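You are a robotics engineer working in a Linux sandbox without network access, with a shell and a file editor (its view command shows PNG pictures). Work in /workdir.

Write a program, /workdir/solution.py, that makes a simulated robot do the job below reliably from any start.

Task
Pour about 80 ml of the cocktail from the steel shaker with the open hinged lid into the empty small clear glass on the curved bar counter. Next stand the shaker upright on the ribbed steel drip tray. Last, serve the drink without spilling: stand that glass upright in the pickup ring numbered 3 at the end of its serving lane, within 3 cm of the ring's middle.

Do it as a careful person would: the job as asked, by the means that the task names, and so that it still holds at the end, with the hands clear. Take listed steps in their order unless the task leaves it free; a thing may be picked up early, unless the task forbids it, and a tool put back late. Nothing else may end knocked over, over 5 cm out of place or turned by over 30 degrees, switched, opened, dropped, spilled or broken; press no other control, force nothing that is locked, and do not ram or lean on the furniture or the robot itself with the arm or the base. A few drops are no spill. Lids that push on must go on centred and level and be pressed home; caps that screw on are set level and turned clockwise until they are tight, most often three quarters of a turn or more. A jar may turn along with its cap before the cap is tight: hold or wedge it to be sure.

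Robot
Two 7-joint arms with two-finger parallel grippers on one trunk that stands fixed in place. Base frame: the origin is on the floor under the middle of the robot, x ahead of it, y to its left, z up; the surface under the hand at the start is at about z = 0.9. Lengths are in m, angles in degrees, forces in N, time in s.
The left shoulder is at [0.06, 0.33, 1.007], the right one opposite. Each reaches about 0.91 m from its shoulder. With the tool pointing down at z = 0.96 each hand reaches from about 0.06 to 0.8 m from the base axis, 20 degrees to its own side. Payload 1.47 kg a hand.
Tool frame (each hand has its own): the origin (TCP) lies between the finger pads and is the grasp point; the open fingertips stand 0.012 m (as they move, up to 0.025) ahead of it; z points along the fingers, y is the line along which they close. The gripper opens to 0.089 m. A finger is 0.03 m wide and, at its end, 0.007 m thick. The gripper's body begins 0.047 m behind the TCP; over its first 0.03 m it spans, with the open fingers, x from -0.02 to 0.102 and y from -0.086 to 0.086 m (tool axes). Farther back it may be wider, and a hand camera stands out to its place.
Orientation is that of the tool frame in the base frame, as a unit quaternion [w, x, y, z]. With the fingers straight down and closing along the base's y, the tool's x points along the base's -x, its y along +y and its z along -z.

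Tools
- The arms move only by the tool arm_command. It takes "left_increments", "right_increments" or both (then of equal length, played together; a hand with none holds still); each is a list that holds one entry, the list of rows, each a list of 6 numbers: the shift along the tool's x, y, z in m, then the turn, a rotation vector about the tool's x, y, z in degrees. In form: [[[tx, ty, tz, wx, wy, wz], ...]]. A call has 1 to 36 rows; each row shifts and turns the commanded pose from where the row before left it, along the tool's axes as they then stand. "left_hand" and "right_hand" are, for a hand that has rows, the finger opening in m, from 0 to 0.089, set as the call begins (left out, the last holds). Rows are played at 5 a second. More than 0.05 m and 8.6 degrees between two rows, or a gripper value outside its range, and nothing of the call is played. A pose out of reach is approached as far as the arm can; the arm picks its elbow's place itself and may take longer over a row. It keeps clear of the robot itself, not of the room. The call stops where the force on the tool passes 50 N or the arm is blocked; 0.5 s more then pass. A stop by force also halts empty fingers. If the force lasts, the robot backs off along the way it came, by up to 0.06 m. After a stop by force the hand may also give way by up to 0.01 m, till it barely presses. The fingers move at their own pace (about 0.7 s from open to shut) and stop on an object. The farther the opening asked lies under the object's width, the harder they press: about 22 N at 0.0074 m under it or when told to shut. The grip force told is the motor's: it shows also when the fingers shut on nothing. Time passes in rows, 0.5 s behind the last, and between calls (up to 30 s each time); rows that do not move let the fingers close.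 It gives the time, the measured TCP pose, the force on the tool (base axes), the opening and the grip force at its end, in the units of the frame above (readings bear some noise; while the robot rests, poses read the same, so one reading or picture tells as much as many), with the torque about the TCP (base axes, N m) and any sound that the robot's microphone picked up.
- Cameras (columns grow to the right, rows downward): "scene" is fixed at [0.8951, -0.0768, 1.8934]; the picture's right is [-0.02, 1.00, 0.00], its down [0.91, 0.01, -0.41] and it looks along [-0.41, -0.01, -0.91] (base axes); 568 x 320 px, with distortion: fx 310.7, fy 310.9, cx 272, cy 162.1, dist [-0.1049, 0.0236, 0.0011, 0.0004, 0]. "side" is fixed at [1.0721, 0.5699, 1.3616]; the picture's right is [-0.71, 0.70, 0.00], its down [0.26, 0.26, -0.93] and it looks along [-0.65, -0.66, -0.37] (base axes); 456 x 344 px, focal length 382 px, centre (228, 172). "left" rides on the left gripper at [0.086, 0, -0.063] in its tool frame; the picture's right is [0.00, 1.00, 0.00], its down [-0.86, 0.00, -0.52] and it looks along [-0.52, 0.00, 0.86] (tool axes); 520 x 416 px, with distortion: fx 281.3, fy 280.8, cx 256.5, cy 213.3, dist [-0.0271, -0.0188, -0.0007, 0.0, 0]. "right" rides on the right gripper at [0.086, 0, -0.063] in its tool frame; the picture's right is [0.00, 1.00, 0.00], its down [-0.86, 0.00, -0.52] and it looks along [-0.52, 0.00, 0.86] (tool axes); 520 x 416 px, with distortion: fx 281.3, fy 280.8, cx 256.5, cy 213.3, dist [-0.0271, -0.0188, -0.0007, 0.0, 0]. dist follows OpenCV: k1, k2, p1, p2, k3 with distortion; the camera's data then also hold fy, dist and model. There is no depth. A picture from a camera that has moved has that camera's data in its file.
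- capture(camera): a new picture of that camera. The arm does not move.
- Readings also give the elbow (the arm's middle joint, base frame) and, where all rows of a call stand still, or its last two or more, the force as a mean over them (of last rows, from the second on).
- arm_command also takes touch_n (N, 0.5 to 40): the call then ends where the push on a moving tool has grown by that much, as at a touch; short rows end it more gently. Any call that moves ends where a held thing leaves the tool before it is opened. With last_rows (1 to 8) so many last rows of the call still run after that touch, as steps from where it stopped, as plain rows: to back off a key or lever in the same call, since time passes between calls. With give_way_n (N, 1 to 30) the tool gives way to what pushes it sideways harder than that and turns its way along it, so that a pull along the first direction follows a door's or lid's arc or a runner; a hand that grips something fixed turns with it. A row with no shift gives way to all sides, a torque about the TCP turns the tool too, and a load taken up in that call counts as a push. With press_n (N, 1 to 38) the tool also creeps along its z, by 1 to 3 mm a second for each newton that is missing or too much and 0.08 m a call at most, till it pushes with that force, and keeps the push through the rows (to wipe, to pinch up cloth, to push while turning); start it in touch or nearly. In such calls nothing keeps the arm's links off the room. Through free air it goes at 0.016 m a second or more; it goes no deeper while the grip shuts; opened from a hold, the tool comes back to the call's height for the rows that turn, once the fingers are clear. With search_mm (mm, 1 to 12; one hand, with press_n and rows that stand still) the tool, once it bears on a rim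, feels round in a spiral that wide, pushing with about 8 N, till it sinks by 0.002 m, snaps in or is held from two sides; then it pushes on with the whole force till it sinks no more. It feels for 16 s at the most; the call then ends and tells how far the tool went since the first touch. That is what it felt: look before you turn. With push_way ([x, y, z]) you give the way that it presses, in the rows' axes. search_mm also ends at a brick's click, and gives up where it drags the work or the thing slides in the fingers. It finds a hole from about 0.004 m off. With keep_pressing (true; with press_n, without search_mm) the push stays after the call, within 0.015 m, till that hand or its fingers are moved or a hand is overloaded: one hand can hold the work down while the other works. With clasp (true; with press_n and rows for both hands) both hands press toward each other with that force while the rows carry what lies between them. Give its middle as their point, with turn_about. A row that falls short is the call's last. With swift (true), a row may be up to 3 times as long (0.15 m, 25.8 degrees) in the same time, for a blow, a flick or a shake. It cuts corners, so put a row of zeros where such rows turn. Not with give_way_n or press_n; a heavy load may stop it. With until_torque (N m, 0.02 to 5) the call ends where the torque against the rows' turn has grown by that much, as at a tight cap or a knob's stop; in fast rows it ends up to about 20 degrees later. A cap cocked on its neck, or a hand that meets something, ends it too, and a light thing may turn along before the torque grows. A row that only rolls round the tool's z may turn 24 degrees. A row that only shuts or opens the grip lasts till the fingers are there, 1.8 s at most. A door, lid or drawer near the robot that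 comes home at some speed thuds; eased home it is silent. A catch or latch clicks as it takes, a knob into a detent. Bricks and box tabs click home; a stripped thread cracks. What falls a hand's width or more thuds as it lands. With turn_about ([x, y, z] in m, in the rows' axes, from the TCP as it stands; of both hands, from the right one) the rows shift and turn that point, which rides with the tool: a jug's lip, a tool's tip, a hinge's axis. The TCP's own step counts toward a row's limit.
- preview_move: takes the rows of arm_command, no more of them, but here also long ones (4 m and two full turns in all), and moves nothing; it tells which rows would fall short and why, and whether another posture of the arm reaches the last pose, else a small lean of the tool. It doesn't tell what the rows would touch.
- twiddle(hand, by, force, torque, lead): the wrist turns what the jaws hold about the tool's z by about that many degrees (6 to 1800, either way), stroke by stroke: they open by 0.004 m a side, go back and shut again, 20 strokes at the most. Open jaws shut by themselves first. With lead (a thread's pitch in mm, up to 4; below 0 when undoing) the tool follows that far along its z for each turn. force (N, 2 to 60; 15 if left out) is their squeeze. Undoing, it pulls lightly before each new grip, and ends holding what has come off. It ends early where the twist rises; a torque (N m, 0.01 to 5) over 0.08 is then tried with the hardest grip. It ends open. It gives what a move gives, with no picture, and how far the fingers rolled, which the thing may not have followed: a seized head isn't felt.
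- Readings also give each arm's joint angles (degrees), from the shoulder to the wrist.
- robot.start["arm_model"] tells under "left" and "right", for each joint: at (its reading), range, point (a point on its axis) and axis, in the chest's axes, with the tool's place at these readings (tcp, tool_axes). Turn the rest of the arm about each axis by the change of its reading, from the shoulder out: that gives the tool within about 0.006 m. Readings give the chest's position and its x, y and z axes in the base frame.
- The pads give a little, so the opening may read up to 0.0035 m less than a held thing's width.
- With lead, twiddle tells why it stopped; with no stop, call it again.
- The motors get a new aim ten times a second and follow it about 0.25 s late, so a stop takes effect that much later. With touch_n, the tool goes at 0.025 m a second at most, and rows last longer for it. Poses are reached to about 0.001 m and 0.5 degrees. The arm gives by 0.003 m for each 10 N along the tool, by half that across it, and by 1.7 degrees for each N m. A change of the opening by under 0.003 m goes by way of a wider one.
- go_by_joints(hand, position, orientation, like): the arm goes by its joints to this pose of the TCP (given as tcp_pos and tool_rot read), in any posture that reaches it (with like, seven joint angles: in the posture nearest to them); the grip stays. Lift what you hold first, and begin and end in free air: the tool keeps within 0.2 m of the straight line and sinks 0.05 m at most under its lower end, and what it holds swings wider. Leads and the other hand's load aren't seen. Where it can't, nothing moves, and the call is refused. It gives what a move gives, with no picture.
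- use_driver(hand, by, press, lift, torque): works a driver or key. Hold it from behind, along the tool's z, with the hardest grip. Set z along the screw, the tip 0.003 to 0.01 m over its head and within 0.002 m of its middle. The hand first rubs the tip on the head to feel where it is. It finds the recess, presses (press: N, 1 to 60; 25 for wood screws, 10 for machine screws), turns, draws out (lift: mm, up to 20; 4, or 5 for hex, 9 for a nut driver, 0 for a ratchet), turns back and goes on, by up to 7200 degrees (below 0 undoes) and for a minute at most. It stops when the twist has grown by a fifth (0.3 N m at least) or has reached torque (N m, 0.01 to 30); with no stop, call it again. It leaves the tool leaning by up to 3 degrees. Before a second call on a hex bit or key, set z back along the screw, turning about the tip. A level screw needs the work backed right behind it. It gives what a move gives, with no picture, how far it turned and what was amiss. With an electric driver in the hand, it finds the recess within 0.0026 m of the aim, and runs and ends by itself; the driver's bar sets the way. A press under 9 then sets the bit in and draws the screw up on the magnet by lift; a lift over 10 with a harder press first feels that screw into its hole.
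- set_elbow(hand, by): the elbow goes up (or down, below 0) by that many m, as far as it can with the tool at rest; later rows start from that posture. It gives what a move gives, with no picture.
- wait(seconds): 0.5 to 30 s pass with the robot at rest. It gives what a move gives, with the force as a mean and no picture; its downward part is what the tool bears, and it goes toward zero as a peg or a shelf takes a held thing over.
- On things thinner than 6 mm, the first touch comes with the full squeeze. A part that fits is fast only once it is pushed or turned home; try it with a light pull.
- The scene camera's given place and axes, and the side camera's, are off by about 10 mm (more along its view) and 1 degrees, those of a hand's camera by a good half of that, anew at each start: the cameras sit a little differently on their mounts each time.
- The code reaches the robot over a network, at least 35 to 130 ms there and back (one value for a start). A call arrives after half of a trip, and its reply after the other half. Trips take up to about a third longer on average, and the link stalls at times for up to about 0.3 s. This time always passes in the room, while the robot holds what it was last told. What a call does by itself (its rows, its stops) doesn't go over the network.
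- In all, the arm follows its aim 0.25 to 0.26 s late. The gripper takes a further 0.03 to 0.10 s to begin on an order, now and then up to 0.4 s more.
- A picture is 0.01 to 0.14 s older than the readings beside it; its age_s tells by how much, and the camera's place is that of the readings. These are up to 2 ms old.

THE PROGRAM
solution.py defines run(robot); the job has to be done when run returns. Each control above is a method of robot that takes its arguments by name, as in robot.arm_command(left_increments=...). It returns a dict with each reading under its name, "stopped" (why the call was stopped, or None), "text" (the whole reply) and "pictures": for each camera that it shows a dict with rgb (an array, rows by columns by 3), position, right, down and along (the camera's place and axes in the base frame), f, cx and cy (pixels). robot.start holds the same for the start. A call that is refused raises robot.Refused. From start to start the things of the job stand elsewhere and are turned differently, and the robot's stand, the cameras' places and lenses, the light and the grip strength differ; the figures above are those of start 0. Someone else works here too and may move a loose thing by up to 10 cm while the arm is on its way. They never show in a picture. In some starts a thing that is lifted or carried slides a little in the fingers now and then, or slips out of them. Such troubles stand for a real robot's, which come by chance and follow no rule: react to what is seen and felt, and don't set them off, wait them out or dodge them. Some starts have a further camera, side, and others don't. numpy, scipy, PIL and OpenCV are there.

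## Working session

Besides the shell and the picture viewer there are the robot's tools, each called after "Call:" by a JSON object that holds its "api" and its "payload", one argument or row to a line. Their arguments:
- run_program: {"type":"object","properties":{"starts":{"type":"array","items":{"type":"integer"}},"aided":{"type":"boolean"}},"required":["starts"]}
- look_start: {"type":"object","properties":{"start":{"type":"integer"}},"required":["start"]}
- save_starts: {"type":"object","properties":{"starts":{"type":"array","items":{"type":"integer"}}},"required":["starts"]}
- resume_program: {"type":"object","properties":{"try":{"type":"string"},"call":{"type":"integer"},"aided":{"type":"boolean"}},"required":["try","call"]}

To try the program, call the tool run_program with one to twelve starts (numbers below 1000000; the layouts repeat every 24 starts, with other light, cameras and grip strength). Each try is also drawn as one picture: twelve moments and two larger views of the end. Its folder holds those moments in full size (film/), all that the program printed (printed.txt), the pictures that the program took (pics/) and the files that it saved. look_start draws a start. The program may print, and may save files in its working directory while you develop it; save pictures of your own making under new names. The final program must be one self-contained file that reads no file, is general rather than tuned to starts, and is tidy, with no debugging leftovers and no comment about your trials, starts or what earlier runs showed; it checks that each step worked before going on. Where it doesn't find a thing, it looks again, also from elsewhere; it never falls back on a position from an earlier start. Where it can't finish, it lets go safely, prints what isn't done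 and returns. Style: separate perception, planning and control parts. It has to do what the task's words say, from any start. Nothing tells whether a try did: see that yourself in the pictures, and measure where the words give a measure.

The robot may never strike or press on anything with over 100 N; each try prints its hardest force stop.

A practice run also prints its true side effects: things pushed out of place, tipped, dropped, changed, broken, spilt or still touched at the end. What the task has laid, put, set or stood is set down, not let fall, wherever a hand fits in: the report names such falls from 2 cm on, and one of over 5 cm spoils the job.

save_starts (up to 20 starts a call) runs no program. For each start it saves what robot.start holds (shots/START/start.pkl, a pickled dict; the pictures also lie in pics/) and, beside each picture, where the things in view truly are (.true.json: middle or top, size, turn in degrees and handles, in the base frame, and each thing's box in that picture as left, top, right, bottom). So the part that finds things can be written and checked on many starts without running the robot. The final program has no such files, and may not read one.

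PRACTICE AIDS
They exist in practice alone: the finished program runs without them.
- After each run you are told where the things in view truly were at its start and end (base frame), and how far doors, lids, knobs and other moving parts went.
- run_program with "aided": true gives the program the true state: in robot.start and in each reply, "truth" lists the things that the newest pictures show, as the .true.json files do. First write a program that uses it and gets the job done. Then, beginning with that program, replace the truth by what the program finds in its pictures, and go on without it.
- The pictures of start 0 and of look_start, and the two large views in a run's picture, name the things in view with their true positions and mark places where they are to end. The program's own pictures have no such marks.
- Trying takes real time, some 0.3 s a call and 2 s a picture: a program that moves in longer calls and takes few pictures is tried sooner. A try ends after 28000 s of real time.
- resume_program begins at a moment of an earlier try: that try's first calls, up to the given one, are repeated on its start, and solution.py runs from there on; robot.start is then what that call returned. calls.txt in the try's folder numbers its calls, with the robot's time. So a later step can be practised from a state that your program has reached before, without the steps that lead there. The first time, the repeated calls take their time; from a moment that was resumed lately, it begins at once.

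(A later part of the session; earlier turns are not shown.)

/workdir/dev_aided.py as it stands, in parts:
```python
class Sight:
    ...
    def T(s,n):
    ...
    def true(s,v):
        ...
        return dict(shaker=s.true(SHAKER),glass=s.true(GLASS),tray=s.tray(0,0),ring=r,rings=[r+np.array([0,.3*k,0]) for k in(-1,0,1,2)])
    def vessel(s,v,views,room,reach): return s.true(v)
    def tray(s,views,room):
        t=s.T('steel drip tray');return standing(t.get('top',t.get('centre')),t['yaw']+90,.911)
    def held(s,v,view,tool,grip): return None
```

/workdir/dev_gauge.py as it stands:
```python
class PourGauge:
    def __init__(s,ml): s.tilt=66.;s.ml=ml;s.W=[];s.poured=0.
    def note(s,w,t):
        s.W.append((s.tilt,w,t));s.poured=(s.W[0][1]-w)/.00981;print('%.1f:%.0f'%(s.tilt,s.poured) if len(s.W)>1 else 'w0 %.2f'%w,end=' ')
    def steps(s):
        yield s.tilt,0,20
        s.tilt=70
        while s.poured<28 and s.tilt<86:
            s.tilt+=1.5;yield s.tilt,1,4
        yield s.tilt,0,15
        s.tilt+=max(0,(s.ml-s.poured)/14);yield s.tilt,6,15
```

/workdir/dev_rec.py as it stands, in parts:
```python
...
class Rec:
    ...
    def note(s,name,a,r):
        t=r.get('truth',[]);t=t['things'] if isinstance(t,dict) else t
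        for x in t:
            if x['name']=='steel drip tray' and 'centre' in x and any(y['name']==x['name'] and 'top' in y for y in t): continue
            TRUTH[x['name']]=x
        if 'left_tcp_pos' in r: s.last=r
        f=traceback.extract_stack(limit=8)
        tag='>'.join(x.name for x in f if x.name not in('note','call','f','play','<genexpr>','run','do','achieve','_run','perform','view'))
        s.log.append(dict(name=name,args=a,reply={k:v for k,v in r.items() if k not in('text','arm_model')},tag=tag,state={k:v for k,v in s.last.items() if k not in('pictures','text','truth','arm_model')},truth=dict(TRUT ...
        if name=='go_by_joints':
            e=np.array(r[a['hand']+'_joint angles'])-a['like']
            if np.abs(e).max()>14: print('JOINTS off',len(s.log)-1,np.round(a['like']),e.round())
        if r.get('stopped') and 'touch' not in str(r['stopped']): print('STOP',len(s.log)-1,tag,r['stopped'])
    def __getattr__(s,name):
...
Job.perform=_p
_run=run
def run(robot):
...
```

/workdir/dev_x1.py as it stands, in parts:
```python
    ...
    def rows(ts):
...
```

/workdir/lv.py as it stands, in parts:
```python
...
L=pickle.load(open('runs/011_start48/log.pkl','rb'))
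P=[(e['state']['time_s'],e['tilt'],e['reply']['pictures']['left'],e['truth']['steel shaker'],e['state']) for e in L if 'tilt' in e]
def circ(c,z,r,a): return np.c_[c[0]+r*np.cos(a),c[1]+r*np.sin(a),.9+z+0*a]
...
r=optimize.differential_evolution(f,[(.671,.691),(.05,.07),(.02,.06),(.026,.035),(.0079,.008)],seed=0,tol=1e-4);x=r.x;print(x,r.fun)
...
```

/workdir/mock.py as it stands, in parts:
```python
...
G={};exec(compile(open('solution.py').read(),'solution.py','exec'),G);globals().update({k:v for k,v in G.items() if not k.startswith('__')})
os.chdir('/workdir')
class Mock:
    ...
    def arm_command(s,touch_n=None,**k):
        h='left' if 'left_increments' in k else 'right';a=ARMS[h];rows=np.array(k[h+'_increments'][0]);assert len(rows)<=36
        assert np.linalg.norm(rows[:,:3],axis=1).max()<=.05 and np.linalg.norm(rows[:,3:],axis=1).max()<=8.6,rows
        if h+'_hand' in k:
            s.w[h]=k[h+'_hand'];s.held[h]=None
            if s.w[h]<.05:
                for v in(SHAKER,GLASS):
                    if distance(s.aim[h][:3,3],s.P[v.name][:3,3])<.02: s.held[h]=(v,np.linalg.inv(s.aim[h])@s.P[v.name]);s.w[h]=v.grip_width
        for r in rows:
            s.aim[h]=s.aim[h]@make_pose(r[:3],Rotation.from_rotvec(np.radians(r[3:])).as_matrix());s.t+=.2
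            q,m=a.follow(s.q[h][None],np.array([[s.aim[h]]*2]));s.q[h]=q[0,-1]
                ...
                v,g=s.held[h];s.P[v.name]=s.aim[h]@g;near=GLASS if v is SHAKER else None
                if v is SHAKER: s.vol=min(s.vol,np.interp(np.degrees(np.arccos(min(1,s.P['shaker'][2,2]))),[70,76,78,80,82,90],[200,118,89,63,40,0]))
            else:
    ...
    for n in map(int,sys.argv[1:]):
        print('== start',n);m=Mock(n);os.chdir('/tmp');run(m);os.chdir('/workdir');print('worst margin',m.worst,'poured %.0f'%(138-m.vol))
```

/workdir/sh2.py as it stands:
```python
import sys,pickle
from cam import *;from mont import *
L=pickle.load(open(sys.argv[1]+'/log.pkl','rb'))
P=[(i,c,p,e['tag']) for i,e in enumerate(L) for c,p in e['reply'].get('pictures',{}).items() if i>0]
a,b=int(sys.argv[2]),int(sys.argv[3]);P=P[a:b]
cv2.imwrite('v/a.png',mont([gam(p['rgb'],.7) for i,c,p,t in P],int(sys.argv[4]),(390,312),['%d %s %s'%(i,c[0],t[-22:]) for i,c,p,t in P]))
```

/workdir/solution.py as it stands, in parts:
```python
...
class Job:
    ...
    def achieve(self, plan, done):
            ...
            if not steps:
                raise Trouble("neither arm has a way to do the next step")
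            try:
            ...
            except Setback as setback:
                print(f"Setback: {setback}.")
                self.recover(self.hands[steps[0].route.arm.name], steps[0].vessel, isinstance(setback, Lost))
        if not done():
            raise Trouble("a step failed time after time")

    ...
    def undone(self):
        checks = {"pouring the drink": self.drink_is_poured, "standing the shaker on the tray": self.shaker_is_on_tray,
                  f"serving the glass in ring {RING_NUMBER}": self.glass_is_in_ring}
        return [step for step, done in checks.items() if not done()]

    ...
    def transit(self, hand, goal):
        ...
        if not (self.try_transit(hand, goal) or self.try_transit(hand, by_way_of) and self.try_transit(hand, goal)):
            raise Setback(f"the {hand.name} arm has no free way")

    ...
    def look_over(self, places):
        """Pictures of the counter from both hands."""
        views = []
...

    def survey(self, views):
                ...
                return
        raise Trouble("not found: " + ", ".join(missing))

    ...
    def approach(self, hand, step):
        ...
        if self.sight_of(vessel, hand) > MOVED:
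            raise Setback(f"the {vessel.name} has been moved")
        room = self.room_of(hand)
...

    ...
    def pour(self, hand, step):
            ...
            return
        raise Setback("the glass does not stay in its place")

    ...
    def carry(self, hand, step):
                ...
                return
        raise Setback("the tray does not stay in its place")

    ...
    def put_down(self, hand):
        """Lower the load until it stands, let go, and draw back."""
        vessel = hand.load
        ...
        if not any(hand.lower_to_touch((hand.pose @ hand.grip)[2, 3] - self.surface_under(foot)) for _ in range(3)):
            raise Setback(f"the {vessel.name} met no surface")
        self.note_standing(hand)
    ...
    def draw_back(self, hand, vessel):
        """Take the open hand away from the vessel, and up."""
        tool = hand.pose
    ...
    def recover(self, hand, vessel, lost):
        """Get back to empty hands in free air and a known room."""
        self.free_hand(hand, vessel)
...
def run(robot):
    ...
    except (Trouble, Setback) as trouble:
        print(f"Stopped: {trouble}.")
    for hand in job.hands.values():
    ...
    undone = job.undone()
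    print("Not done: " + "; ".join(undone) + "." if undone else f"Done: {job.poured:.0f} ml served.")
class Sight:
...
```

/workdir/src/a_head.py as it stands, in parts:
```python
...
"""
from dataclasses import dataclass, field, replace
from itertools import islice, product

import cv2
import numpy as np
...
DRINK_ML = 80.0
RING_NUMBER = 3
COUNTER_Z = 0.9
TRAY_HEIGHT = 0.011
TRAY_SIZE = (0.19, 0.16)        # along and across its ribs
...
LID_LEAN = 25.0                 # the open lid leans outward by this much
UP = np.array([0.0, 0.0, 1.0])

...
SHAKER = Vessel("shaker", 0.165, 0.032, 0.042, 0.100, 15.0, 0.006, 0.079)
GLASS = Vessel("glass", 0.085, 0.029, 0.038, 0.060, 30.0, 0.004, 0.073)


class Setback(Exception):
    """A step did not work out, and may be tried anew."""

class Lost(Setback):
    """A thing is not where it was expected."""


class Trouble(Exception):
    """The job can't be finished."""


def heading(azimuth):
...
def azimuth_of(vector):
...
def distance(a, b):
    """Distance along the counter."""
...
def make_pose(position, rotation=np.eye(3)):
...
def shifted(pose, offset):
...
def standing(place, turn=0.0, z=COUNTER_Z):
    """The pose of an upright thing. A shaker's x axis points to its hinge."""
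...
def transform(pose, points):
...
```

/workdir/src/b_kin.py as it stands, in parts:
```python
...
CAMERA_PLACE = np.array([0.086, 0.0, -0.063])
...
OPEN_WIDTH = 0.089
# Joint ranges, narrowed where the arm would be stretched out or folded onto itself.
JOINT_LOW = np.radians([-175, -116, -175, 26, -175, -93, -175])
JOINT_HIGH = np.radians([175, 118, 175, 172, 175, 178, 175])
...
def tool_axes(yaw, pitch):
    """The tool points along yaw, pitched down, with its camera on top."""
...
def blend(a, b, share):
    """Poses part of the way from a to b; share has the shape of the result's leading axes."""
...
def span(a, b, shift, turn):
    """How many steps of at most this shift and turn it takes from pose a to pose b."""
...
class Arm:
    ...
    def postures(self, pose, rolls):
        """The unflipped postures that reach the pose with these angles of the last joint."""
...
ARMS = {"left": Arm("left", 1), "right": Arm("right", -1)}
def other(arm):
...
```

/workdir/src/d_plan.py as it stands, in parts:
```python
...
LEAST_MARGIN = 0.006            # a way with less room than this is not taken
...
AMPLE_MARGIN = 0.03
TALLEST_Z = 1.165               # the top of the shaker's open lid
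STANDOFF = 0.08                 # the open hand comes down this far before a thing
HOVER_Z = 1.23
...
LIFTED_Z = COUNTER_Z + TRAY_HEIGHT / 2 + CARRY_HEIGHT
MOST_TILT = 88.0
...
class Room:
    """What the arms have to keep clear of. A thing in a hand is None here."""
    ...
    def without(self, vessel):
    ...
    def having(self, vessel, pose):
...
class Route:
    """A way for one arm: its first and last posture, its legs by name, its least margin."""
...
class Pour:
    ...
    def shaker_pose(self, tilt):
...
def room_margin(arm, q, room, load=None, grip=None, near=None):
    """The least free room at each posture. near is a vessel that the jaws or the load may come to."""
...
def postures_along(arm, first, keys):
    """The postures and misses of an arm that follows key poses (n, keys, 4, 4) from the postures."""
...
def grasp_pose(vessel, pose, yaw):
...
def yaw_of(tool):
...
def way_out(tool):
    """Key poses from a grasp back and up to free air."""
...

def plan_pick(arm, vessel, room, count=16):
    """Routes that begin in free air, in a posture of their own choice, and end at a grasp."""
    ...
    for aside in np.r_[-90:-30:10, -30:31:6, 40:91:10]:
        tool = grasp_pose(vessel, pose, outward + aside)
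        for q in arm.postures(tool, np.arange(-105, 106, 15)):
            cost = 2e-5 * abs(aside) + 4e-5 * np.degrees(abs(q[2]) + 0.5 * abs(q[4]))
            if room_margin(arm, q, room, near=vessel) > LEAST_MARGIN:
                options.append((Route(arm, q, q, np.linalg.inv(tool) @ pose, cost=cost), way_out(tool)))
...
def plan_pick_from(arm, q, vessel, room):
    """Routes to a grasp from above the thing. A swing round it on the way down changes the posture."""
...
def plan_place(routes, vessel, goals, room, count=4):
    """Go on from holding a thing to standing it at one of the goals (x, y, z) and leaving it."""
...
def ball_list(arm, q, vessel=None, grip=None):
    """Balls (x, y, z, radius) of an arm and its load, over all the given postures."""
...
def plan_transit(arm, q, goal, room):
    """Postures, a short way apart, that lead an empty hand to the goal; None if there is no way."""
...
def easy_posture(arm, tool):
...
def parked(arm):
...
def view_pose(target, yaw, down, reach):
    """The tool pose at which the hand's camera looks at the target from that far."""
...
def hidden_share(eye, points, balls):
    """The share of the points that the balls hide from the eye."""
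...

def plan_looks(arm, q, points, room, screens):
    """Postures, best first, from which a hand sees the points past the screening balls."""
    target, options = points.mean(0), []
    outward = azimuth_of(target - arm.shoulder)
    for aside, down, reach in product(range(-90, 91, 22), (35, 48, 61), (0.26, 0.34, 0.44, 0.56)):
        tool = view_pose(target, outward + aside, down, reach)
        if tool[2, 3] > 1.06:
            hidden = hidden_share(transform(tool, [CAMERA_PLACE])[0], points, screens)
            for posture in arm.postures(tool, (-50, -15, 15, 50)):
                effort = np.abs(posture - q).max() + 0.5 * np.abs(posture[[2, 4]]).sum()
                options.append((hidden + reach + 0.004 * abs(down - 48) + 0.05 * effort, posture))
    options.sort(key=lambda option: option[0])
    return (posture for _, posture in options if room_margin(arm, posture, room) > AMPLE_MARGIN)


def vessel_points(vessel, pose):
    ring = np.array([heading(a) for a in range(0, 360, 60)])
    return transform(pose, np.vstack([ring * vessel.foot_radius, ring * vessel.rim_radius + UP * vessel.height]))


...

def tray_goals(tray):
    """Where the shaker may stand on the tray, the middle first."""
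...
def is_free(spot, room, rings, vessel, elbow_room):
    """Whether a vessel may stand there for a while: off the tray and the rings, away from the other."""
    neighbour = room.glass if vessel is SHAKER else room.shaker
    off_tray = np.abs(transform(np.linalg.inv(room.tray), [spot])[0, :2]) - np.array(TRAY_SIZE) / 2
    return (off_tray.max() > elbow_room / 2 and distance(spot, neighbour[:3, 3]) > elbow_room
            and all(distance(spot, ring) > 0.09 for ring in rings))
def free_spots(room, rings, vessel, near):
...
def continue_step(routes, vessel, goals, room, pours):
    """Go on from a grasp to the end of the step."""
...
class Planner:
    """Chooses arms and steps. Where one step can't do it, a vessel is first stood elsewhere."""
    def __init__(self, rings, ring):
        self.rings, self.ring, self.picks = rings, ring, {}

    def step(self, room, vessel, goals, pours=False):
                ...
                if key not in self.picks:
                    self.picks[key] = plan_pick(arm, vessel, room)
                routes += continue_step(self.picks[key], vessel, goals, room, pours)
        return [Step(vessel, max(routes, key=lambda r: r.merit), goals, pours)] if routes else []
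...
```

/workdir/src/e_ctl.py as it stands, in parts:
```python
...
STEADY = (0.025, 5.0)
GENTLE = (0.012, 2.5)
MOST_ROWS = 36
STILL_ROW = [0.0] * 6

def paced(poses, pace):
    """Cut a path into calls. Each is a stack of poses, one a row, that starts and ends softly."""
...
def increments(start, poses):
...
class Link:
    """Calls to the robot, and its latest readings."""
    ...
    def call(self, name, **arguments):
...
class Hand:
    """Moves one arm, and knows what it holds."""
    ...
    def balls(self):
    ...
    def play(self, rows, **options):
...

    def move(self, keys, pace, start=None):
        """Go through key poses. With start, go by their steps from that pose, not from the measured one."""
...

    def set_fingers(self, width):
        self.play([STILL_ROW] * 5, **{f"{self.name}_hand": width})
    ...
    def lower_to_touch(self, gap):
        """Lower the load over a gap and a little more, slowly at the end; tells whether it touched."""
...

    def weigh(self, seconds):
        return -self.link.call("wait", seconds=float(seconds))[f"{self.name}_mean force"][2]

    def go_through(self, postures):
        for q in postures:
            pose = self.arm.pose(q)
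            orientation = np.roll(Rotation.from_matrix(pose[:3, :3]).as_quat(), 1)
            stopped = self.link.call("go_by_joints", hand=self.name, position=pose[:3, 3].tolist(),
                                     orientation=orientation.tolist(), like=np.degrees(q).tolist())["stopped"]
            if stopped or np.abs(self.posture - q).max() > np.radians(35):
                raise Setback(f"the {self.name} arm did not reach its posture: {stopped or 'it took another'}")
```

```bash
cd /workdir
rm dev_gauge.py; python - <<'PYEOF'
s=open('src/b_kin.py').read()
s=s.replace("[-175, -116, -175, 26,","[-175, -74, -175, 26,").replace("narrowed where the arm would be stretched out or folded onto itself","narrowed where the arm would be stretched out or fold onto the robot")
open('src/b_kin.py','w').write(s)

s=open('src/e_ctl.py').read()
a=s.index('    def move(');b=s.index('    def set_fingers(')
s=s[:a]+'''    def move(self, keys, pace, start=None, **options):
        """Go through key poses. With start, go by their steps from that pose, not from the measured one."""
        aim = self.pose if start is None else start
        for poses in paced(np.array([aim, *keys]), pace):
            self.check(self.play(increments(aim, poses), **options), poses[-1])
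            aim = poses[-1]

    def check(self, stopped, aim):
        if self.load is not None and not self.holds:
            raise Setback(f"the {self.load.name} slipped from the {self.name} hand")
        if stopped or span(self.pose, aim, 0.012, 4.0) > 1:
            raise Setback(f"the {self.name} hand did not arrive: {stopped or 'it fell short'}")

'''+s[b:]
a=s.index('    def weigh(')
s=s[:a]+'''    def weigh(self, seconds):
        """The mean weight of the load, in ml of drink."""
        calls = int(np.ceil(seconds / 30))
        forces = [self.link.call("wait", seconds=seconds / calls)[f"{self.name}_mean force"] for _ in range(calls)]
        self.check(None, self.pose)
        return -np.mean(forces, 0)[2] / NEWTON_PER_ML

    def go_through(self, postures):
        """Go by the joints; ends early where the arm takes quite another posture."""
        for q in postures:
            pose = self.arm.pose(q)
            orientation = np.roll(Rotation.from_matrix(pose[:3, :3]).as_quat(), 1)
            reply = self.link.call("go_by_joints", hand=self.name, position=pose[:3, 3].tolist(),
                                   orientation=orientation.tolist(), like=np.degrees(q).tolist())
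            self.check(reply["stopped"], pose)
            if np.abs(self.posture - q).max() > np.radians(28):
                return


class PourGauge:
    """A Kalman filter for what has left the shaker, from its tilts and its weights (all in ml)."""

    def __init__(self, weight, seconds):
        self.state = np.array([weight, 0.0])        # the weight before pouring, and what is poured
        self.spread = np.diag([self.noise(seconds), 0.0])
        self.capacity = weight - EMPTY_SHAKER_ML

    @staticmethod
    def noise(seconds):
        return (0.5 / NEWTON_PER_ML) ** 2 / (10 * seconds)

    @property
    def poured(self):
        return self.state[1]

    def tilt_for(self, portion):
        """The tilt at which a further portion runs out. It is less sure until the drink has begun to run."""
        self.spread[1, 1] += (2.0 + 0.1 * portion if self.poured > 12.0 else 12.0) ** 2
        self.state[1] += portion
        self.capacity -= portion
        return float(np.interp(-self.capacity, -np.array(CAPACITY_ML), CAPACITY_TILTS))

    def note(self, weight, seconds):
        reads = np.array([1.0, -1.0])
        gain = self.spread @ reads / (reads @ self.spread @ reads + self.noise(seconds))
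        self.state += gain * (weight - reads @ self.state)
        self.spread -= np.outer(gain, reads @ self.spread)


class Pourer:
    """Tips the held shaker over the glass, a portion at a time."""

    def __init__(self, hand, pour):
        self.hand, self.pour, self.tilt = hand, pour, 0.0

    def tool_at(self, tilt):
        return self.pour.shaker_pose(tilt) @ np.linalg.inv(self.hand.grip)

    def tip_to(self, tilt):
        start = self.tool_at(self.tilt) if self.tilt else None
        tilts, self.tilt = np.linspace(self.tilt, tilt, int(abs(tilt - self.tilt) / 3) + 2), tilt
        self.hand.move([self.tool_at(t) for t in tilts], GENTLE, start)

    def nod_to(self, tilt):
        """Dip a little past the tilt and come back to it, so that even a small portion gets running."""
        start, poses = self.tool_at(self.tilt), np.array([self.tool_at(tilt + dip) for dip in (1.0, 2.5, 1.0, 0.0)])
        self.tilt = tilt
        self.hand.check(self.hand.play(increments(start, poses)), poses[-1])

    def portions(self, gauge, wanted):
        """Pour, and yield the amount so far after each portion."""
        while wanted - gauge.poured > 5.0 and self.tilt < MOST_TILT - 3.0:
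            left = wanted - gauge.poured
            tilt = min(gauge.tilt_for(left if left < 26.0 else 0.52 * left), MOST_TILT - 2.5)
            if tilt - self.tilt > 2.0:
                self.tip_to(tilt - 1.0)
            self.nod_to(tilt)
            yield gauge.poured
            self.hand.weigh(6.0)
            seconds = 12.0 if left < 26.0 else 22.0
            gauge.note(self.hand.weigh(seconds), seconds)
            yield gauge.poured


'''
open('src/e_ctl.py','w').write(s)

s=open('src/a_head.py').read()
s=s.replace("UP = np.array","""NEWTON_PER_ML = 0.00981
EMPTY_SHAKER_ML = 223.0         # the empty shaker weighs as much as this much drink
CAPACITY_TILTS = (45.0, 60.0, 70.0, 74.5, 78.0, 81.3, 84.0, 88.0)
CAPACITY_ML = (420.0, 300.0, 192.0, 138.0, 96.0, 58.0, 33.0, 8.0)   # what the tilted shaker holds
UP = np.array""")
s=s.replace('''    """A thing is not where it was expected."""
''','''    """A thing is not where it was expected."""

    def __init__(self, name):
        super().__init__(f"the {name} is not in sight")
        self.name = name
''')
open('src/a_head.py','w').write(s)

s=open('src/d_plan.py').read()
s=s.replace("def plan_pick(arm, vessel, room, count=16):","def plan_pick(arm, vessel, room, shunned, count=16):")
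s=s.replace("""        tool = grasp_pose(vessel, pose, outward + aside)
        for q in arm""","""        tool = grasp_pose(vessel, pose, outward + aside)
        if any(span(way_out(tool)[1], hover, 0.02, 11.0) < 1 for hover in shunned):
            continue
        for q in arm""")
s=s.replace("self.rings, self.ring, self.picks = rings, ring, {}\n","""self.rings, self.ring, self.picks, self.shunned = rings, ring, {}, []

    def shun(self, step):
        \"\"\"Don't try this way to the vessel again.\"\"\"
        self.shunned.append(step.route.arm.pose(step.route.first))
        self.picks.clear()
""").replace("plan_pick(arm, vessel, room)\n","plan_pick(arm, vessel, room, self.shunned)\n")
open('src/d_plan.py','w').write(s)
PYEOF
cat > src/f_job.py <<'PYEOF'
# ======================================================================================
# The job
# ======================================================================================

MOVED = 0.02                    # a thing this far from where it was seen has been moved
FEEL_N = 3.0                    # a touch of this force stops a hand that nears a thing
MOST_ATTEMPTS = 8
# Views over the counter: the target's x and y, yaw and downward angle; mirrored for the right hand.
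SURVEY = [(0.77, 0.30, 3.0, 60.0), (0.77, 0.02, -25.0, 60.0), (0.56, 0.02, -38.0, 68.0)]
SURVEY_AGAIN = [(0.9, 0.45, 15.0, 58.0), (0.9, 0.14, -10.0, 60.0), (0.66, 0.16, -20.0, 75.0), (0.56, 0.36, 10.0, 80.0)]


class Job:
    def __init__(self, robot):
        self.link = Link(robot)
        self.hands = {name: Hand(self.link, arm) for name, arm in ARMS.items()}
        self.sight = Sight()
        self.room = Room(unseen_z=TALLEST_Z)
        self.planner = None
        self.poured = 0.0

    # ---- the steps in their order ----

    def do(self):
        self.survey([self.view_of(*item) for item in self.link.readings["pictures"].items()])
        self.achieve(Planner.pouring, self.drink_is_poured)
        self.achieve(Planner.stowing, self.shaker_is_on_tray)
        self.achieve(Planner.serving, self.glass_is_in_ring)

    def achieve(self, plan, done):
        for _ in range(MOST_ATTEMPTS):
            if done():
                return
            steps = plan(self.planner, self.room)
            if not steps:
                raise Trouble("neither arm has a way to do the next step")
            try:
                self.perform(steps[0])
            except Setback as setback:
                print(f"Setback: {setback}.")
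                self.recover(steps[0], setback)
        if not done():
            raise Trouble("a step failed time after time")

    def drink_is_poured(self):
        return self.poured > DRINK_ML - 12.0

    def shaker_is_on_tray(self):
        return self.room.shaker is not None and tray_overlap(self.room, self.room.shaker[:3, 3]) > SHAKER.foot_radius + 0.005

    def glass_is_in_ring(self):
        return self.room.glass is not None and distance(self.room.glass[:3, 3], self.planner.ring) < 0.018

    def undone(self):
        checks = {"pouring the drink": self.drink_is_poured, "standing the shaker on the tray": self.shaker_is_on_tray,
                  f"serving the glass in ring {RING_NUMBER}": self.glass_is_in_ring}
        return [step for step, done in checks.items() if not done()]

    # ---- moving an empty hand ----

    def partner(self, hand):
        return self.hands[other(hand.arm).name]

    def room_of(self, hand):
        room = replace(self.room, other_arm=self.partner(hand).balls)
        for holder in self.hands.values():
            room = room.without(holder.load) if holder.load else room
        return room

    def try_transit(self, hand, goal):
        def arrived():
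            return span(hand.pose, hand.arm.pose(goal), 0.015, 4.0) < 1

        if arrived() and np.abs(hand.posture - goal).max() < 0.3:
            return True
        for _ in range(6):
            way = plan_transit(hand.arm, hand.posture, goal, self.room_of(hand))
            if way is None:
                break
            hand.go_through(way)
            if arrived():
                return True
        return False

    def transit(self, hand, goal):
        by_way_of = easy_posture(hand.arm, make_pose([0.48, 0.33 * hand.arm.side, 1.36], tool_axes(0.0, 35.0)))
        if not (self.try_transit(hand, goal) or self.try_transit(hand, by_way_of) and self.try_transit(hand, goal)):
            raise NoWay(f"the {hand.name} arm has no free way")

    def park(self, hand):
        self.transit(hand, parked(hand.arm))

    # ---- looking ----

    def view(self, camera):
        return self.view_of(camera, self.link.call("capture", camera=camera)["pictures"][camera])

    def view_of(self, camera, picture):
        screens = [hand.balls for hand in self.hands.values() if hand.name != camera]
        return self.sight.view(camera, picture, np.vstack(screens))

    def look_over(self, places):
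        """Pictures of the counter from both hands."""
        views = []
        for hand in self.hands.values():
            self.park(self.partner(hand))
            for x, y, yaw, down in places:
                target, reach = np.array([x, y * hand.arm.side, COUNTER_Z]), 0.46 / np.sin(np.radians(down))
                goal = easy_posture(hand.arm, view_pose(target, yaw * hand.arm.side, down, reach))
                if goal is not None and self.try_transit(hand, goal):
                    views.append(self.view(hand.name))
        return views

    def survey(self, views):
        self.room = Room(unseen_z=TALLEST_Z)
        for places in (SURVEY, SURVEY_AGAIN):
            views += self.look_over(places)
            found = self.sight.survey(views)
            missing = [name for name, thing in found.items() if thing is None]
            if not missing:
                self.room = Room(found["shaker"], found["glass"], found["tray"])
                self.planner = Planner(found["rings"], found["ring"])
                return
        raise Trouble("not found: " + ", ".join(missing))

    def sight_of(self, thing, hand):
        """Look for a thing near where it stood, note where it is, and tell by how much that differs."""
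        pose = self.sight.find(thing, [self.view(hand.name)], self.room_of(hand))
        if pose is None:
            raise Lost(thing.name)
        shift = distance(pose[:3, 3], getattr(self.room, thing.name)[:3, 3])
        self.room = self.room.having(thing, pose)
        return shift

    def watch(self, hand, thing, route, legs):
        """Look at a thing with the free hand, from out of the way of the other arm's coming legs."""
        worker = self.partner(hand)
        ways = [postures_along(worker.arm, worker.posture[None], np.array([sum((route.legs[n] for n in names), [])]))[0][0]
                for names in (legs[:1], legs)]
        screens = ball_list(worker.arm, np.array([worker.posture, ways[0][-1]]), worker.load, worker.grip)
        swept = ball_list(worker.arm, np.vstack([worker.posture, ways[1][::2], ways[1][-1]]), worker.load, worker.grip)
        room = replace(self.room_of(hand), other_arm=swept)
        points = outline_points(thing, getattr(room, thing.name))
        for goal in islice(plan_looks(hand.arm, hand.posture, points, room, screens), 4):
            if self.try_transit(hand, goal) and room_margin(hand.arm, hand.posture, room) > LEAST_MARGIN:
                with suppress(Lost):
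                    return self.sight_of(thing, hand)
        raise Lost(thing.name)

    def has_moved(self, thing, hand):
        """A further look, which the working arm may block."""
        with suppress(Lost):
            return self.sight_of(thing, hand) > MOVED
        return False

    # ---- one step: pick up, pour if so told, put down ----

    def perform(self, step):
        hand, vessel = self.hands[step.route.arm.name], step.vessel
        self.park(self.partner(hand))
        self.transit(hand, step.route.first)
        self.approach(hand, step)
        self.pick_up(hand, vessel)
        if step.pours:
            self.pour(hand, step)
        self.carry(hand, step)
        self.put_down(hand)
        self.sight_of(vessel, hand)

    def plan_on(self, routes, step, room, pours):
        goals = tray_goals(self.room.tray) if step.to_tray else step.goals
        routes = continue_step(routes, step.vessel, goals, replace(room, other_arm=None), pours)
        if not routes:
            raise NoWay(f"the arm has no way on with the {step.vessel.name}")
        return routes[0]

    def plan_holding(self, hand, step, pours):
        return self.plan_on([Route(hand.arm, hand.posture, hand.posture, hand.grip)], step, self.room_of(hand), pours)

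    def confirm(self, vessel, hand, leeway=MOVED):
        if self.sight_of(vessel, hand) > leeway:
            raise Setback(f"the {vessel.name} has been moved")

    def approach(self, hand, step):
        """Come down before the vessel and bring the open fingers round it, looking and feeling on the way."""
        vessel = step.vessel
        self.confirm(vessel, hand)
        room = self.room_of(hand)
        route = self.plan_on(plan_pick_from(hand.arm, hand.posture, vessel, room), step, room, step.pours)
        above, before, grasp = route.legs["in"]
        hand.move([above], STEADY)
        stages = int(np.ceil((above[2, 3] - before[2, 3]) / 0.058))
        for stage in range(1, stages + 1):
            self.confirm(vessel, hand)
            hand.move([blend(above, before, np.array(stage / stages))], STEADY, touch_n=FEEL_N)
        ahead = heading(yaw_of(grasp))
        for back, leeway in ((0.045, MOVED), (0.0, 0.01)):
            self.confirm(vessel, hand, leeway)
            tool = grasp_pose(vessel, getattr(self.room, vessel.name), yaw_of(grasp))
            in_line = shifted(tool, ahead * ((hand.pose[:3, 3] - tool[:3, 3]) @ ahead))
            hand.move([in_line, shifted(tool, -back * ahead)], GENTLE, touch_n=FEEL_N)

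    def pick_up(self, hand, vessel):
        pose = getattr(self.room, vessel.name)
        hand.grasp(vessel, np.linalg.inv(hand.pose) @ pose)
        hand.move([shifted(hand.pose, UP * (LIFTED_Z - pose[2, 3]))], GENTLE)
        self.check_grip(hand)

    def note_grip(self, hand):
        """See how the vessel sits in the fingers; tells whether it still sits well."""
        grip = self.sight.held(hand.load, self.view(hand.name), hand.pose, hand.grip)
        hand.grip = hand.grip if grip is None else grip
        proper = np.linalg.inv(grasp_pose(hand.load, np.eye(4), 0.0))
        lean = np.degrees(np.arccos(min(hand.grip[:3, 2] @ proper[:3, 2], 1.0)))
        return lean < 9.0 and abs((hand.grip[:3, 3] - proper[:3, 3]) @ proper[:3, 2]) < 0.011

    def check_grip(self, hand):
        if not self.note_grip(hand):
            raise Setback(f"the {hand.load.name} has slid in the fingers")

    def pour(self, hand, step):
        watcher = self.partner(hand)
        for _ in range(4):
            if distance(self.room.glass[:3, 3], self.planner.ring) < 0.05:
                raise Setback("the empty glass stands in its ring")
            route = self.plan_holding(hand, step, pours=True)
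            if self.watch(watcher, GLASS, route, ("bring", "tip")) > MOVED:
                continue
            hand.move(route.legs["bring"], STEADY)
            gauge = PourGauge(hand.weigh(BASE_SECONDS), BASE_SECONDS)
            self.check_grip(hand)
            if not self.has_moved(GLASS, watcher) and self.tip(hand, replace(route.pour, glass=self.room.glass), gauge):
                return
        raise Setback("the glass does not stay in its place")

    def tip(self, hand, pour, gauge):
        """Pour, unless the glass is moved in the last moment; the shaker comes back upright in any case."""
        pourer, before = Pourer(hand, pour), self.poured
        try:
            pourer.tip_to(40.0)
            if self.has_moved(GLASS, self.partner(hand)):
                return False
            for amount in pourer.portions(gauge, DRINK_ML - before):
                self.poured = before + amount
        finally:
            pourer.tip_to(0.0)
        if not self.drink_is_poured():
            raise Trouble("the shaker gives no more")
        self.view(self.partner(hand).name)
        self.check_grip(hand)
        return True

    def carry(self, hand, step):
        watcher = self.partner(hand)
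        for _ in range(4):
            route = self.plan_holding(hand, step, pours=False)
            if step.to_tray and self.watch(watcher, TRAY, route, ("carry", "lower", "leave")) > MOVED:
                continue
            hand.move(route.legs["carry"], STEADY)
            self.check_grip(hand)
            if not (step.to_tray and self.has_moved(TRAY, watcher)):
                return
        raise Setback("the tray does not stay in its place")

    def put_down(self, hand):
        """Lower the load until it stands, let go, and draw back."""
        vessel = hand.load
        if not any(hand.lower_to_touch((hand.pose @ hand.grip)[2, 3] - self.rest_of(hand)[2, 3]) for _ in range(3)):
            raise Setback(f"the {vessel.name} met no surface")
        self.let_go(hand)
        self.draw_back(hand, vessel)

    def rest_of(self, hand):
        """Where the load would stand, right below where it is."""
        pose = hand.pose @ hand.grip
        on_tray = tray_overlap(self.room, pose[:3, 3]) > 0
        return standing(pose[:3, 3], azimuth_of(pose[:3, 0]), COUNTER_Z + TRAY_HEIGHT * on_tray)

    def let_go(self, hand):
        self.room = self.room.having(hand.load, self.rest_of(hand))
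        hand.let_go()

    def draw_back(self, hand, vessel):
        """Take the open hand away from the vessel, and up."""
        tool = hand.pose
        ahead = heading(yaw_of(tool))
        gap = (getattr(self.room, vessel.name)[:3, 3] - tool[:3, 3]) @ ahead
        if gap < STANDOFF - 0.005 and tool[2, 3] < COUNTER_Z + vessel.grip_height + 0.045:
            hand.move([shifted(tool, -ahead * min(STANDOFF - gap, STANDOFF))], GENTLE)
        hand.move([shifted(hand.pose, UP * (HOVER_Z - hand.pose[2, 3]))], STEADY)

    # ---- after a setback ----

    def recover(self, step, setback):
        """Get back to empty hands in free air and a known room."""
        hand, vessel = self.hands[step.route.arm.name], step.vessel
        self.free_hand(hand, vessel)
        if isinstance(setback, NoWay):
            self.planner.shun(step)
        if not isinstance(setback, Lost) or setback.name == vessel.name:
            with suppress(Lost):
                self.sight_of(vessel, hand)
                return
        self.survey([self.view("scene")])

    def free_hand(self, hand, vessel):
        if hand.holds:
            place = self.rest_of(hand)[:3, 3]
            on_tray = vessel is SHAKER and self.drink_is_poured() and tray_overlap(self.room, place) > 0.04
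            if not (on_tray or is_free(place, self.room, [], vessel, 0.1)):
                self.park(self.partner(hand))
                spots = free_spots(self.room, self.planner.rings, vessel, place)[:6]
                for route in plan_place([Route(hand.arm, hand.posture, hand.posture, hand.grip)], vessel, spots,
                                        self.room_of(hand), count=1):
                    hand.move(route.legs["carry"], STEADY)
            self.put_down(hand)
        elif hand.load is not None or hand.pose[2, 3] < HOVER_Z - 0.02:
            if hand.load is not None:
                self.let_go(hand)
            self.draw_back(hand, vessel)


def run(robot):
    job = Job(robot)
    try:
        job.do()
    except (Trouble, Setback) as trouble:
        print(f"Stopped: {trouble}.")
    for hand in job.hands.values():
        job.park(hand)
    undone = job.undone()
    print("Not done: " + "; ".join(undone) + "." if undone else f"Done: {job.poured:.0f} ml served.")
PYEOF
python - <<'PYEOF'
import os;os.chdir('/workdir')
s=open('src/a_head.py').read()
s=s.replace("from dataclasses","from contextlib import suppress\nfrom dataclasses")
s=s.replace('''class Lost(''','''class NoWay(Setback):
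    """The arm can't go on as planned."""


class Lost(''')
s=s.replace('''0.004, 0.073)
''','''0.004, 0.074)
TRAY = SimpleNamespace(name="tray")
''').replace("import islice, product\n","import islice, product\nfrom types import SimpleNamespace\n")
open('src/a_head.py','w').write(s)
s=open('src/e_ctl.py').read()
s=s.replace("MOST_ROWS = 36\n","BASE_SECONDS = 45.0             # the full shaker is weighed this long\nMOST_ROWS = 36\n")
open('src/e_ctl.py','w').write(s)
s=open('src/d_plan.py').read()
a=s.index('def vessel_points(');b=s.index('def tray_goals(')
s=s[:a]+'''def outline_points(thing, pose):
    ring = np.array([heading(a) for a in range(0, 360, 60)])
    if thing is TRAY:
        return transform(pose, ring * 0.08)
    return transform(pose, np.vstack([ring * thing.foot_radius, ring * thing.rim_radius + UP * thing.height]))


def tray_overlap(room, place):
    """How far a place lies inside the tray's edge; below zero outside of it."""
    return float(np.min(np.array(TRAY_SIZE) / 2 - np.abs(transform(np.linalg.inv(room.tray), [place])[0, :2])))


'''+s[b:]
s=s.replace("""    off_tray = np.abs(transform(np.linalg.inv(room.tray), [spot])[0, :2]) - np.array(TRAY_SIZE) / 2
    return (off_tray.max() > elbow_room / 2 and""","""    return (tray_overlap(room, spot) < -elbow_room / 2 and""")
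a=s.index('def plan_looks(');b=s.index('def outline_points(')
s=s[:a]+'''def plan_looks(arm, q, points, room, screens):
    """Postures at different places, best first, from which a hand sees the points past the screening balls."""
    target, options, eyes = points.mean(0), [], []
    outward = azimuth_of(target - arm.shoulder)
    for aside, down, reach in product(range(-90, 91, 22), (35, 48, 61), (0.26, 0.34, 0.44, 0.56)):
        tool = view_pose(target, outward + aside, down, reach)
        eye = transform(tool, [CAMERA_PLACE])[0]
        if tool[2, 3] > 1.06:
            cost = hidden_share(eye, points, screens) + reach + 0.004 * abs(down - 48)
            for posture in arm.postures(tool, (-80, -50, -15, 15, 50, 80)):
                effort = np.abs(posture - q).max() + 0.5 * np.abs(posture[[2, 4]]).sum()
                options.append((cost + 0.05 * effort, posture, eye))
    for _, posture, eye in sorted(options, key=lambda option: option[0]):
        if all(np.linalg.norm(eye - e) > 0.1 for e in eyes) and room_margin(arm, posture, room) > AMPLE_MARGIN:
            eyes.append(eye)
            yield posture


'''+s[b:]
open('src/d_plan.py','w').write(s)
s=open('dev_aided.py').read()
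s=s.replace("    def vessel(s,v,views,room,reach): return s.true(v)","    def find(s,v,views,room): return s.tray(0,0) if v is TRAY else s.true(v)")
s=s.replace("    def held(s,v,view,tool,grip): return None","""    def held(s,v,view,tool,grip):
        t=s.T('steel shaker' if v is SHAKER else 'small glass');P=tool@grip
        c=np.array(t['centre'],float);old=transform(P,[[0,0,v.height/2]])[0]
        return np.linalg.inv(tool)@shifted(P,c-old)""")
open('dev_aided.py','w').write(s)
s=open('dev_rec.py').read()
s=s.replace("'touch' not in str(r['stopped'])","'lower_to' not in tag")
s=s.replace("_run=run","""_note=PourGauge.note
def _n(s,w,t):
    a=s.poured;_note(s,w,t);print('  gauge w0 %.0f: expected %.0f, weighed %.0f -> %.0f'%(s.state[0],a,s.state[0]-w,s.poured))
PourGauge.note=_n
_run=run""")
open('dev_rec.py','w').write(s)
s=open('mock.py').read()
s=s.replace("[70,76,78,80,82,90],[200,118,89,63,40,0]","np.array(CAPACITY_TILTS)+(0 if rows.shape[0]!=4 or r is None else 9*(np.abs(r-rows[-1]).max()>0)),CAPACITY_ML")
s=s.replace("s.t+=.2\n","s.t+=max(.2,np.linalg.norm(r[:3])/.025 if touch_n else 0)\n")
open('mock.py','w').write(s)
PYEOF
python build.py aided rec && export OMP_NUM_THREADS=1; (timeout 570 python mock.py 0 1 2 3 4 5 6 7 8 9 10 11 > /tmp/a.txt 2>&1 & timeout 570 python mock.py 12 13 14 15 16 17 18 19 20 21 22 23 > /tmp/b.txt 2>&1; wait); cat /tmp/a.txt /tmp/b.txt | grep -v '^  gauge' | sed 's/call [0-9]* step//; s/\[.*\]//' | tr '\n' ';' | sed 's/== start/\n/g'
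```

```text
 0;t=32  glass right   m 0.028;t=73  shaker right pours  m 0.020;t=268  glass left   m 0.043;Done: 75 ml served.;sim 322 s, real 42 s, cpu 36 s, 150 calls;worst margin (0.0204, 87, 'right') poured 77;
 1;t=34  shaker left pours  m 0.020;t=241  glass left   m 0.044;Done: 80 ml served.;sim 293 s, real 19 s, cpu 16 s, 129 calls;worst margin (0.0204, 65, 'left') poured 86;
 2;t=32  shaker right pours  m 0.020;t=231  glass left   m 0.040;Done: 80 ml served.;sim 280 s, real 17 s, cpu 16 s, 121 calls;worst margin (0.0203, 60, 'right') poured 78;
 3;t=32  glass left   m 0.041;t=78  shaker left pours  m 0.020;t=268  glass left   m 0.044;Done: 80 ml served.;sim 318 s, real 49 s, cpu 46 s, 149 calls;worst margin (0.0204, 89, 'left') poured 81;
 4;t=34  shaker left pours  m 0.018;t=232  glass right   m 0.031;Done: 80 ml served.;sim 287 s, real 22 s, cpu 21 s, 126 calls;worst margin (0.0201, 72, 'left') poured 77;
 5;t=34  shaker left pours  m 0.020;t=235  glass left   m 0.044;Done: 82 ml served.;sim 287 s, real 18 s, cpu 17 s, 126 calls;worst margin (0.0204, 65, 'left') poured 79;
 6;t=30  shaker left pours  m 0.020;t=239  glass left   m 0.039;Done: 78 ml served.;sim 294 s, real 13 s, cpu 12 s, 127 calls;worst margin (0.0205, 62, 'left') poured 79;
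 7;t=32  shaker right pours  m 0.020;t=229  glass right   m 0.020;Done: 79 ml served.;sim 284 s, real 15 s, cpu 14 s, 121 calls;worst margin (0.0152, 7, 'left', 'joints') poured 78;
 8;t=34  glass right   m 0.033;t=77  shaker left pours  m 0.012;t=277  glass left   m 0.043;Done: 80 ml served.;sim 326 s, real 62 s, cpu 53 s, 152 calls;worst margin (0.0097, 98, 'left') poured 73;
 9;t=34  shaker left pours  m 0.020;t=233  glass right   m 0.026;Done: 81 ml served.;sim 286 s, real 15 s, cpu 15 s, 124 calls;worst margin (0.0204, 61, 'left') poured 80;
 10;t=32  glass right   m 0.044;t=72  shaker left pours  m 0.020;t=272  glass left   m 0.044;Done: 82 ml served.;sim 322 s, real 23 s, cpu 23 s, 150 calls;worst margin (0.0205, 90, 'left') poured 78;
 11;t=30  glass right   m 0.042;t=71  shaker left pours  m 0.020;t=270  glass left   m 0.043;Done: 83 ml served.;sim 320 s, real 33 s, cpu 33 s, 150 calls;worst margin (0.0205, 90, 'left') poured 82;
 12;t=32  glass right   m 0.033;t=75  shaker right pours  m 0.020;t=277  glass left   m 0.041;Done: 78 ml served.;sim 330 s, real 42 s, cpu 36 s, 153 calls;worst margin (0.0204, 97, 'right') poured 76;
 13;t=34  shaker right pours  m 0.020;t=231  glass left   m 0.044;Done: 79 ml served.;sim 284 s, real 20 s, cpu 17 s, 122 calls;worst margin (0.0205, 60, 'right') poured 80;
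 14;t=34  shaker left pours  m 0.020;t=238  glass left   m 0.044;Done: 82 ml served.;sim 286 s, real 18 s, cpu 17 s, 125 calls;worst margin (0.0181, 92, 'right', 'joints') poured 82;
 15;t=34  shaker right pours  m 0.020;t=226  glass left   m 0.044;Done: 80 ml served.;sim 276 s, real 20 s, cpu 19 s, 119 calls;worst margin (0.0204, 58, 'right') poured 79;
 16;t=30  shaker left pours  m 0.020;t=239  glass left   m 0.044;Done: 81 ml served.;sim 291 s, real 15 s, cpu 14 s, 127 calls;worst margin (0.0206, 62, 'left') poured 78;
 17;t=32  shaker left pours  m 0.020;t=240  glass left   m 0.023;Done: 81 ml served.;sim 293 s, real 20 s, cpu 19 s, 127 calls;worst margin (0.0204, 64, 'left') poured 78;
 18;t=35  shaker right pours  m 0.020;t=233  glass right   m 0.031;Done: 78 ml served.;sim 292 s, real 12 s, cpu 12 s, 126 calls;worst margin (0.0204, 62, 'right') poured 77;
 19;t=34  shaker left pours  m 0.020;t=236  glass left   m 0.044;Done: 80 ml served.;sim 290 s, real 19 s, cpu 18 s, 127 calls;worst margin (0.0205, 65, 'left') poured 83;
 20;t=32  shaker right pours  m 0.020;t=230  glass right   m 0.029;Done: 82 ml served.;sim 286 s, real 12 s, cpu 12 s, 123 calls;worst margin (0.0203, 59, 'right') poured 87;
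 21;t=32  glass right   m 0.044;t=74  shaker left pours  m 0.020;t=271  glass left   m 0.043;Done: 77 ml served.;sim 321 s, real 33 s, cpu 29 s, 150 calls;worst margin (0.0203, 90, 'left') poured 79;
 22;t=34  shaker right pours  m 0.020;t=229  glass right   m 0.026;Done: 77 ml served.;sim 283 s, real 15 s, cpu 12 s, 121 calls;worst margin (0.0204, 68, 'right') poured 76;
 23;t=34  shaker left pours  m 0.020;t=237  glass left   m 0.033;Done: 78 ml served.;sim 292 s, real 22 s, cpu 19 s, 127 calls;worst margin (0.0204, 61, 'left') poured 77;
```

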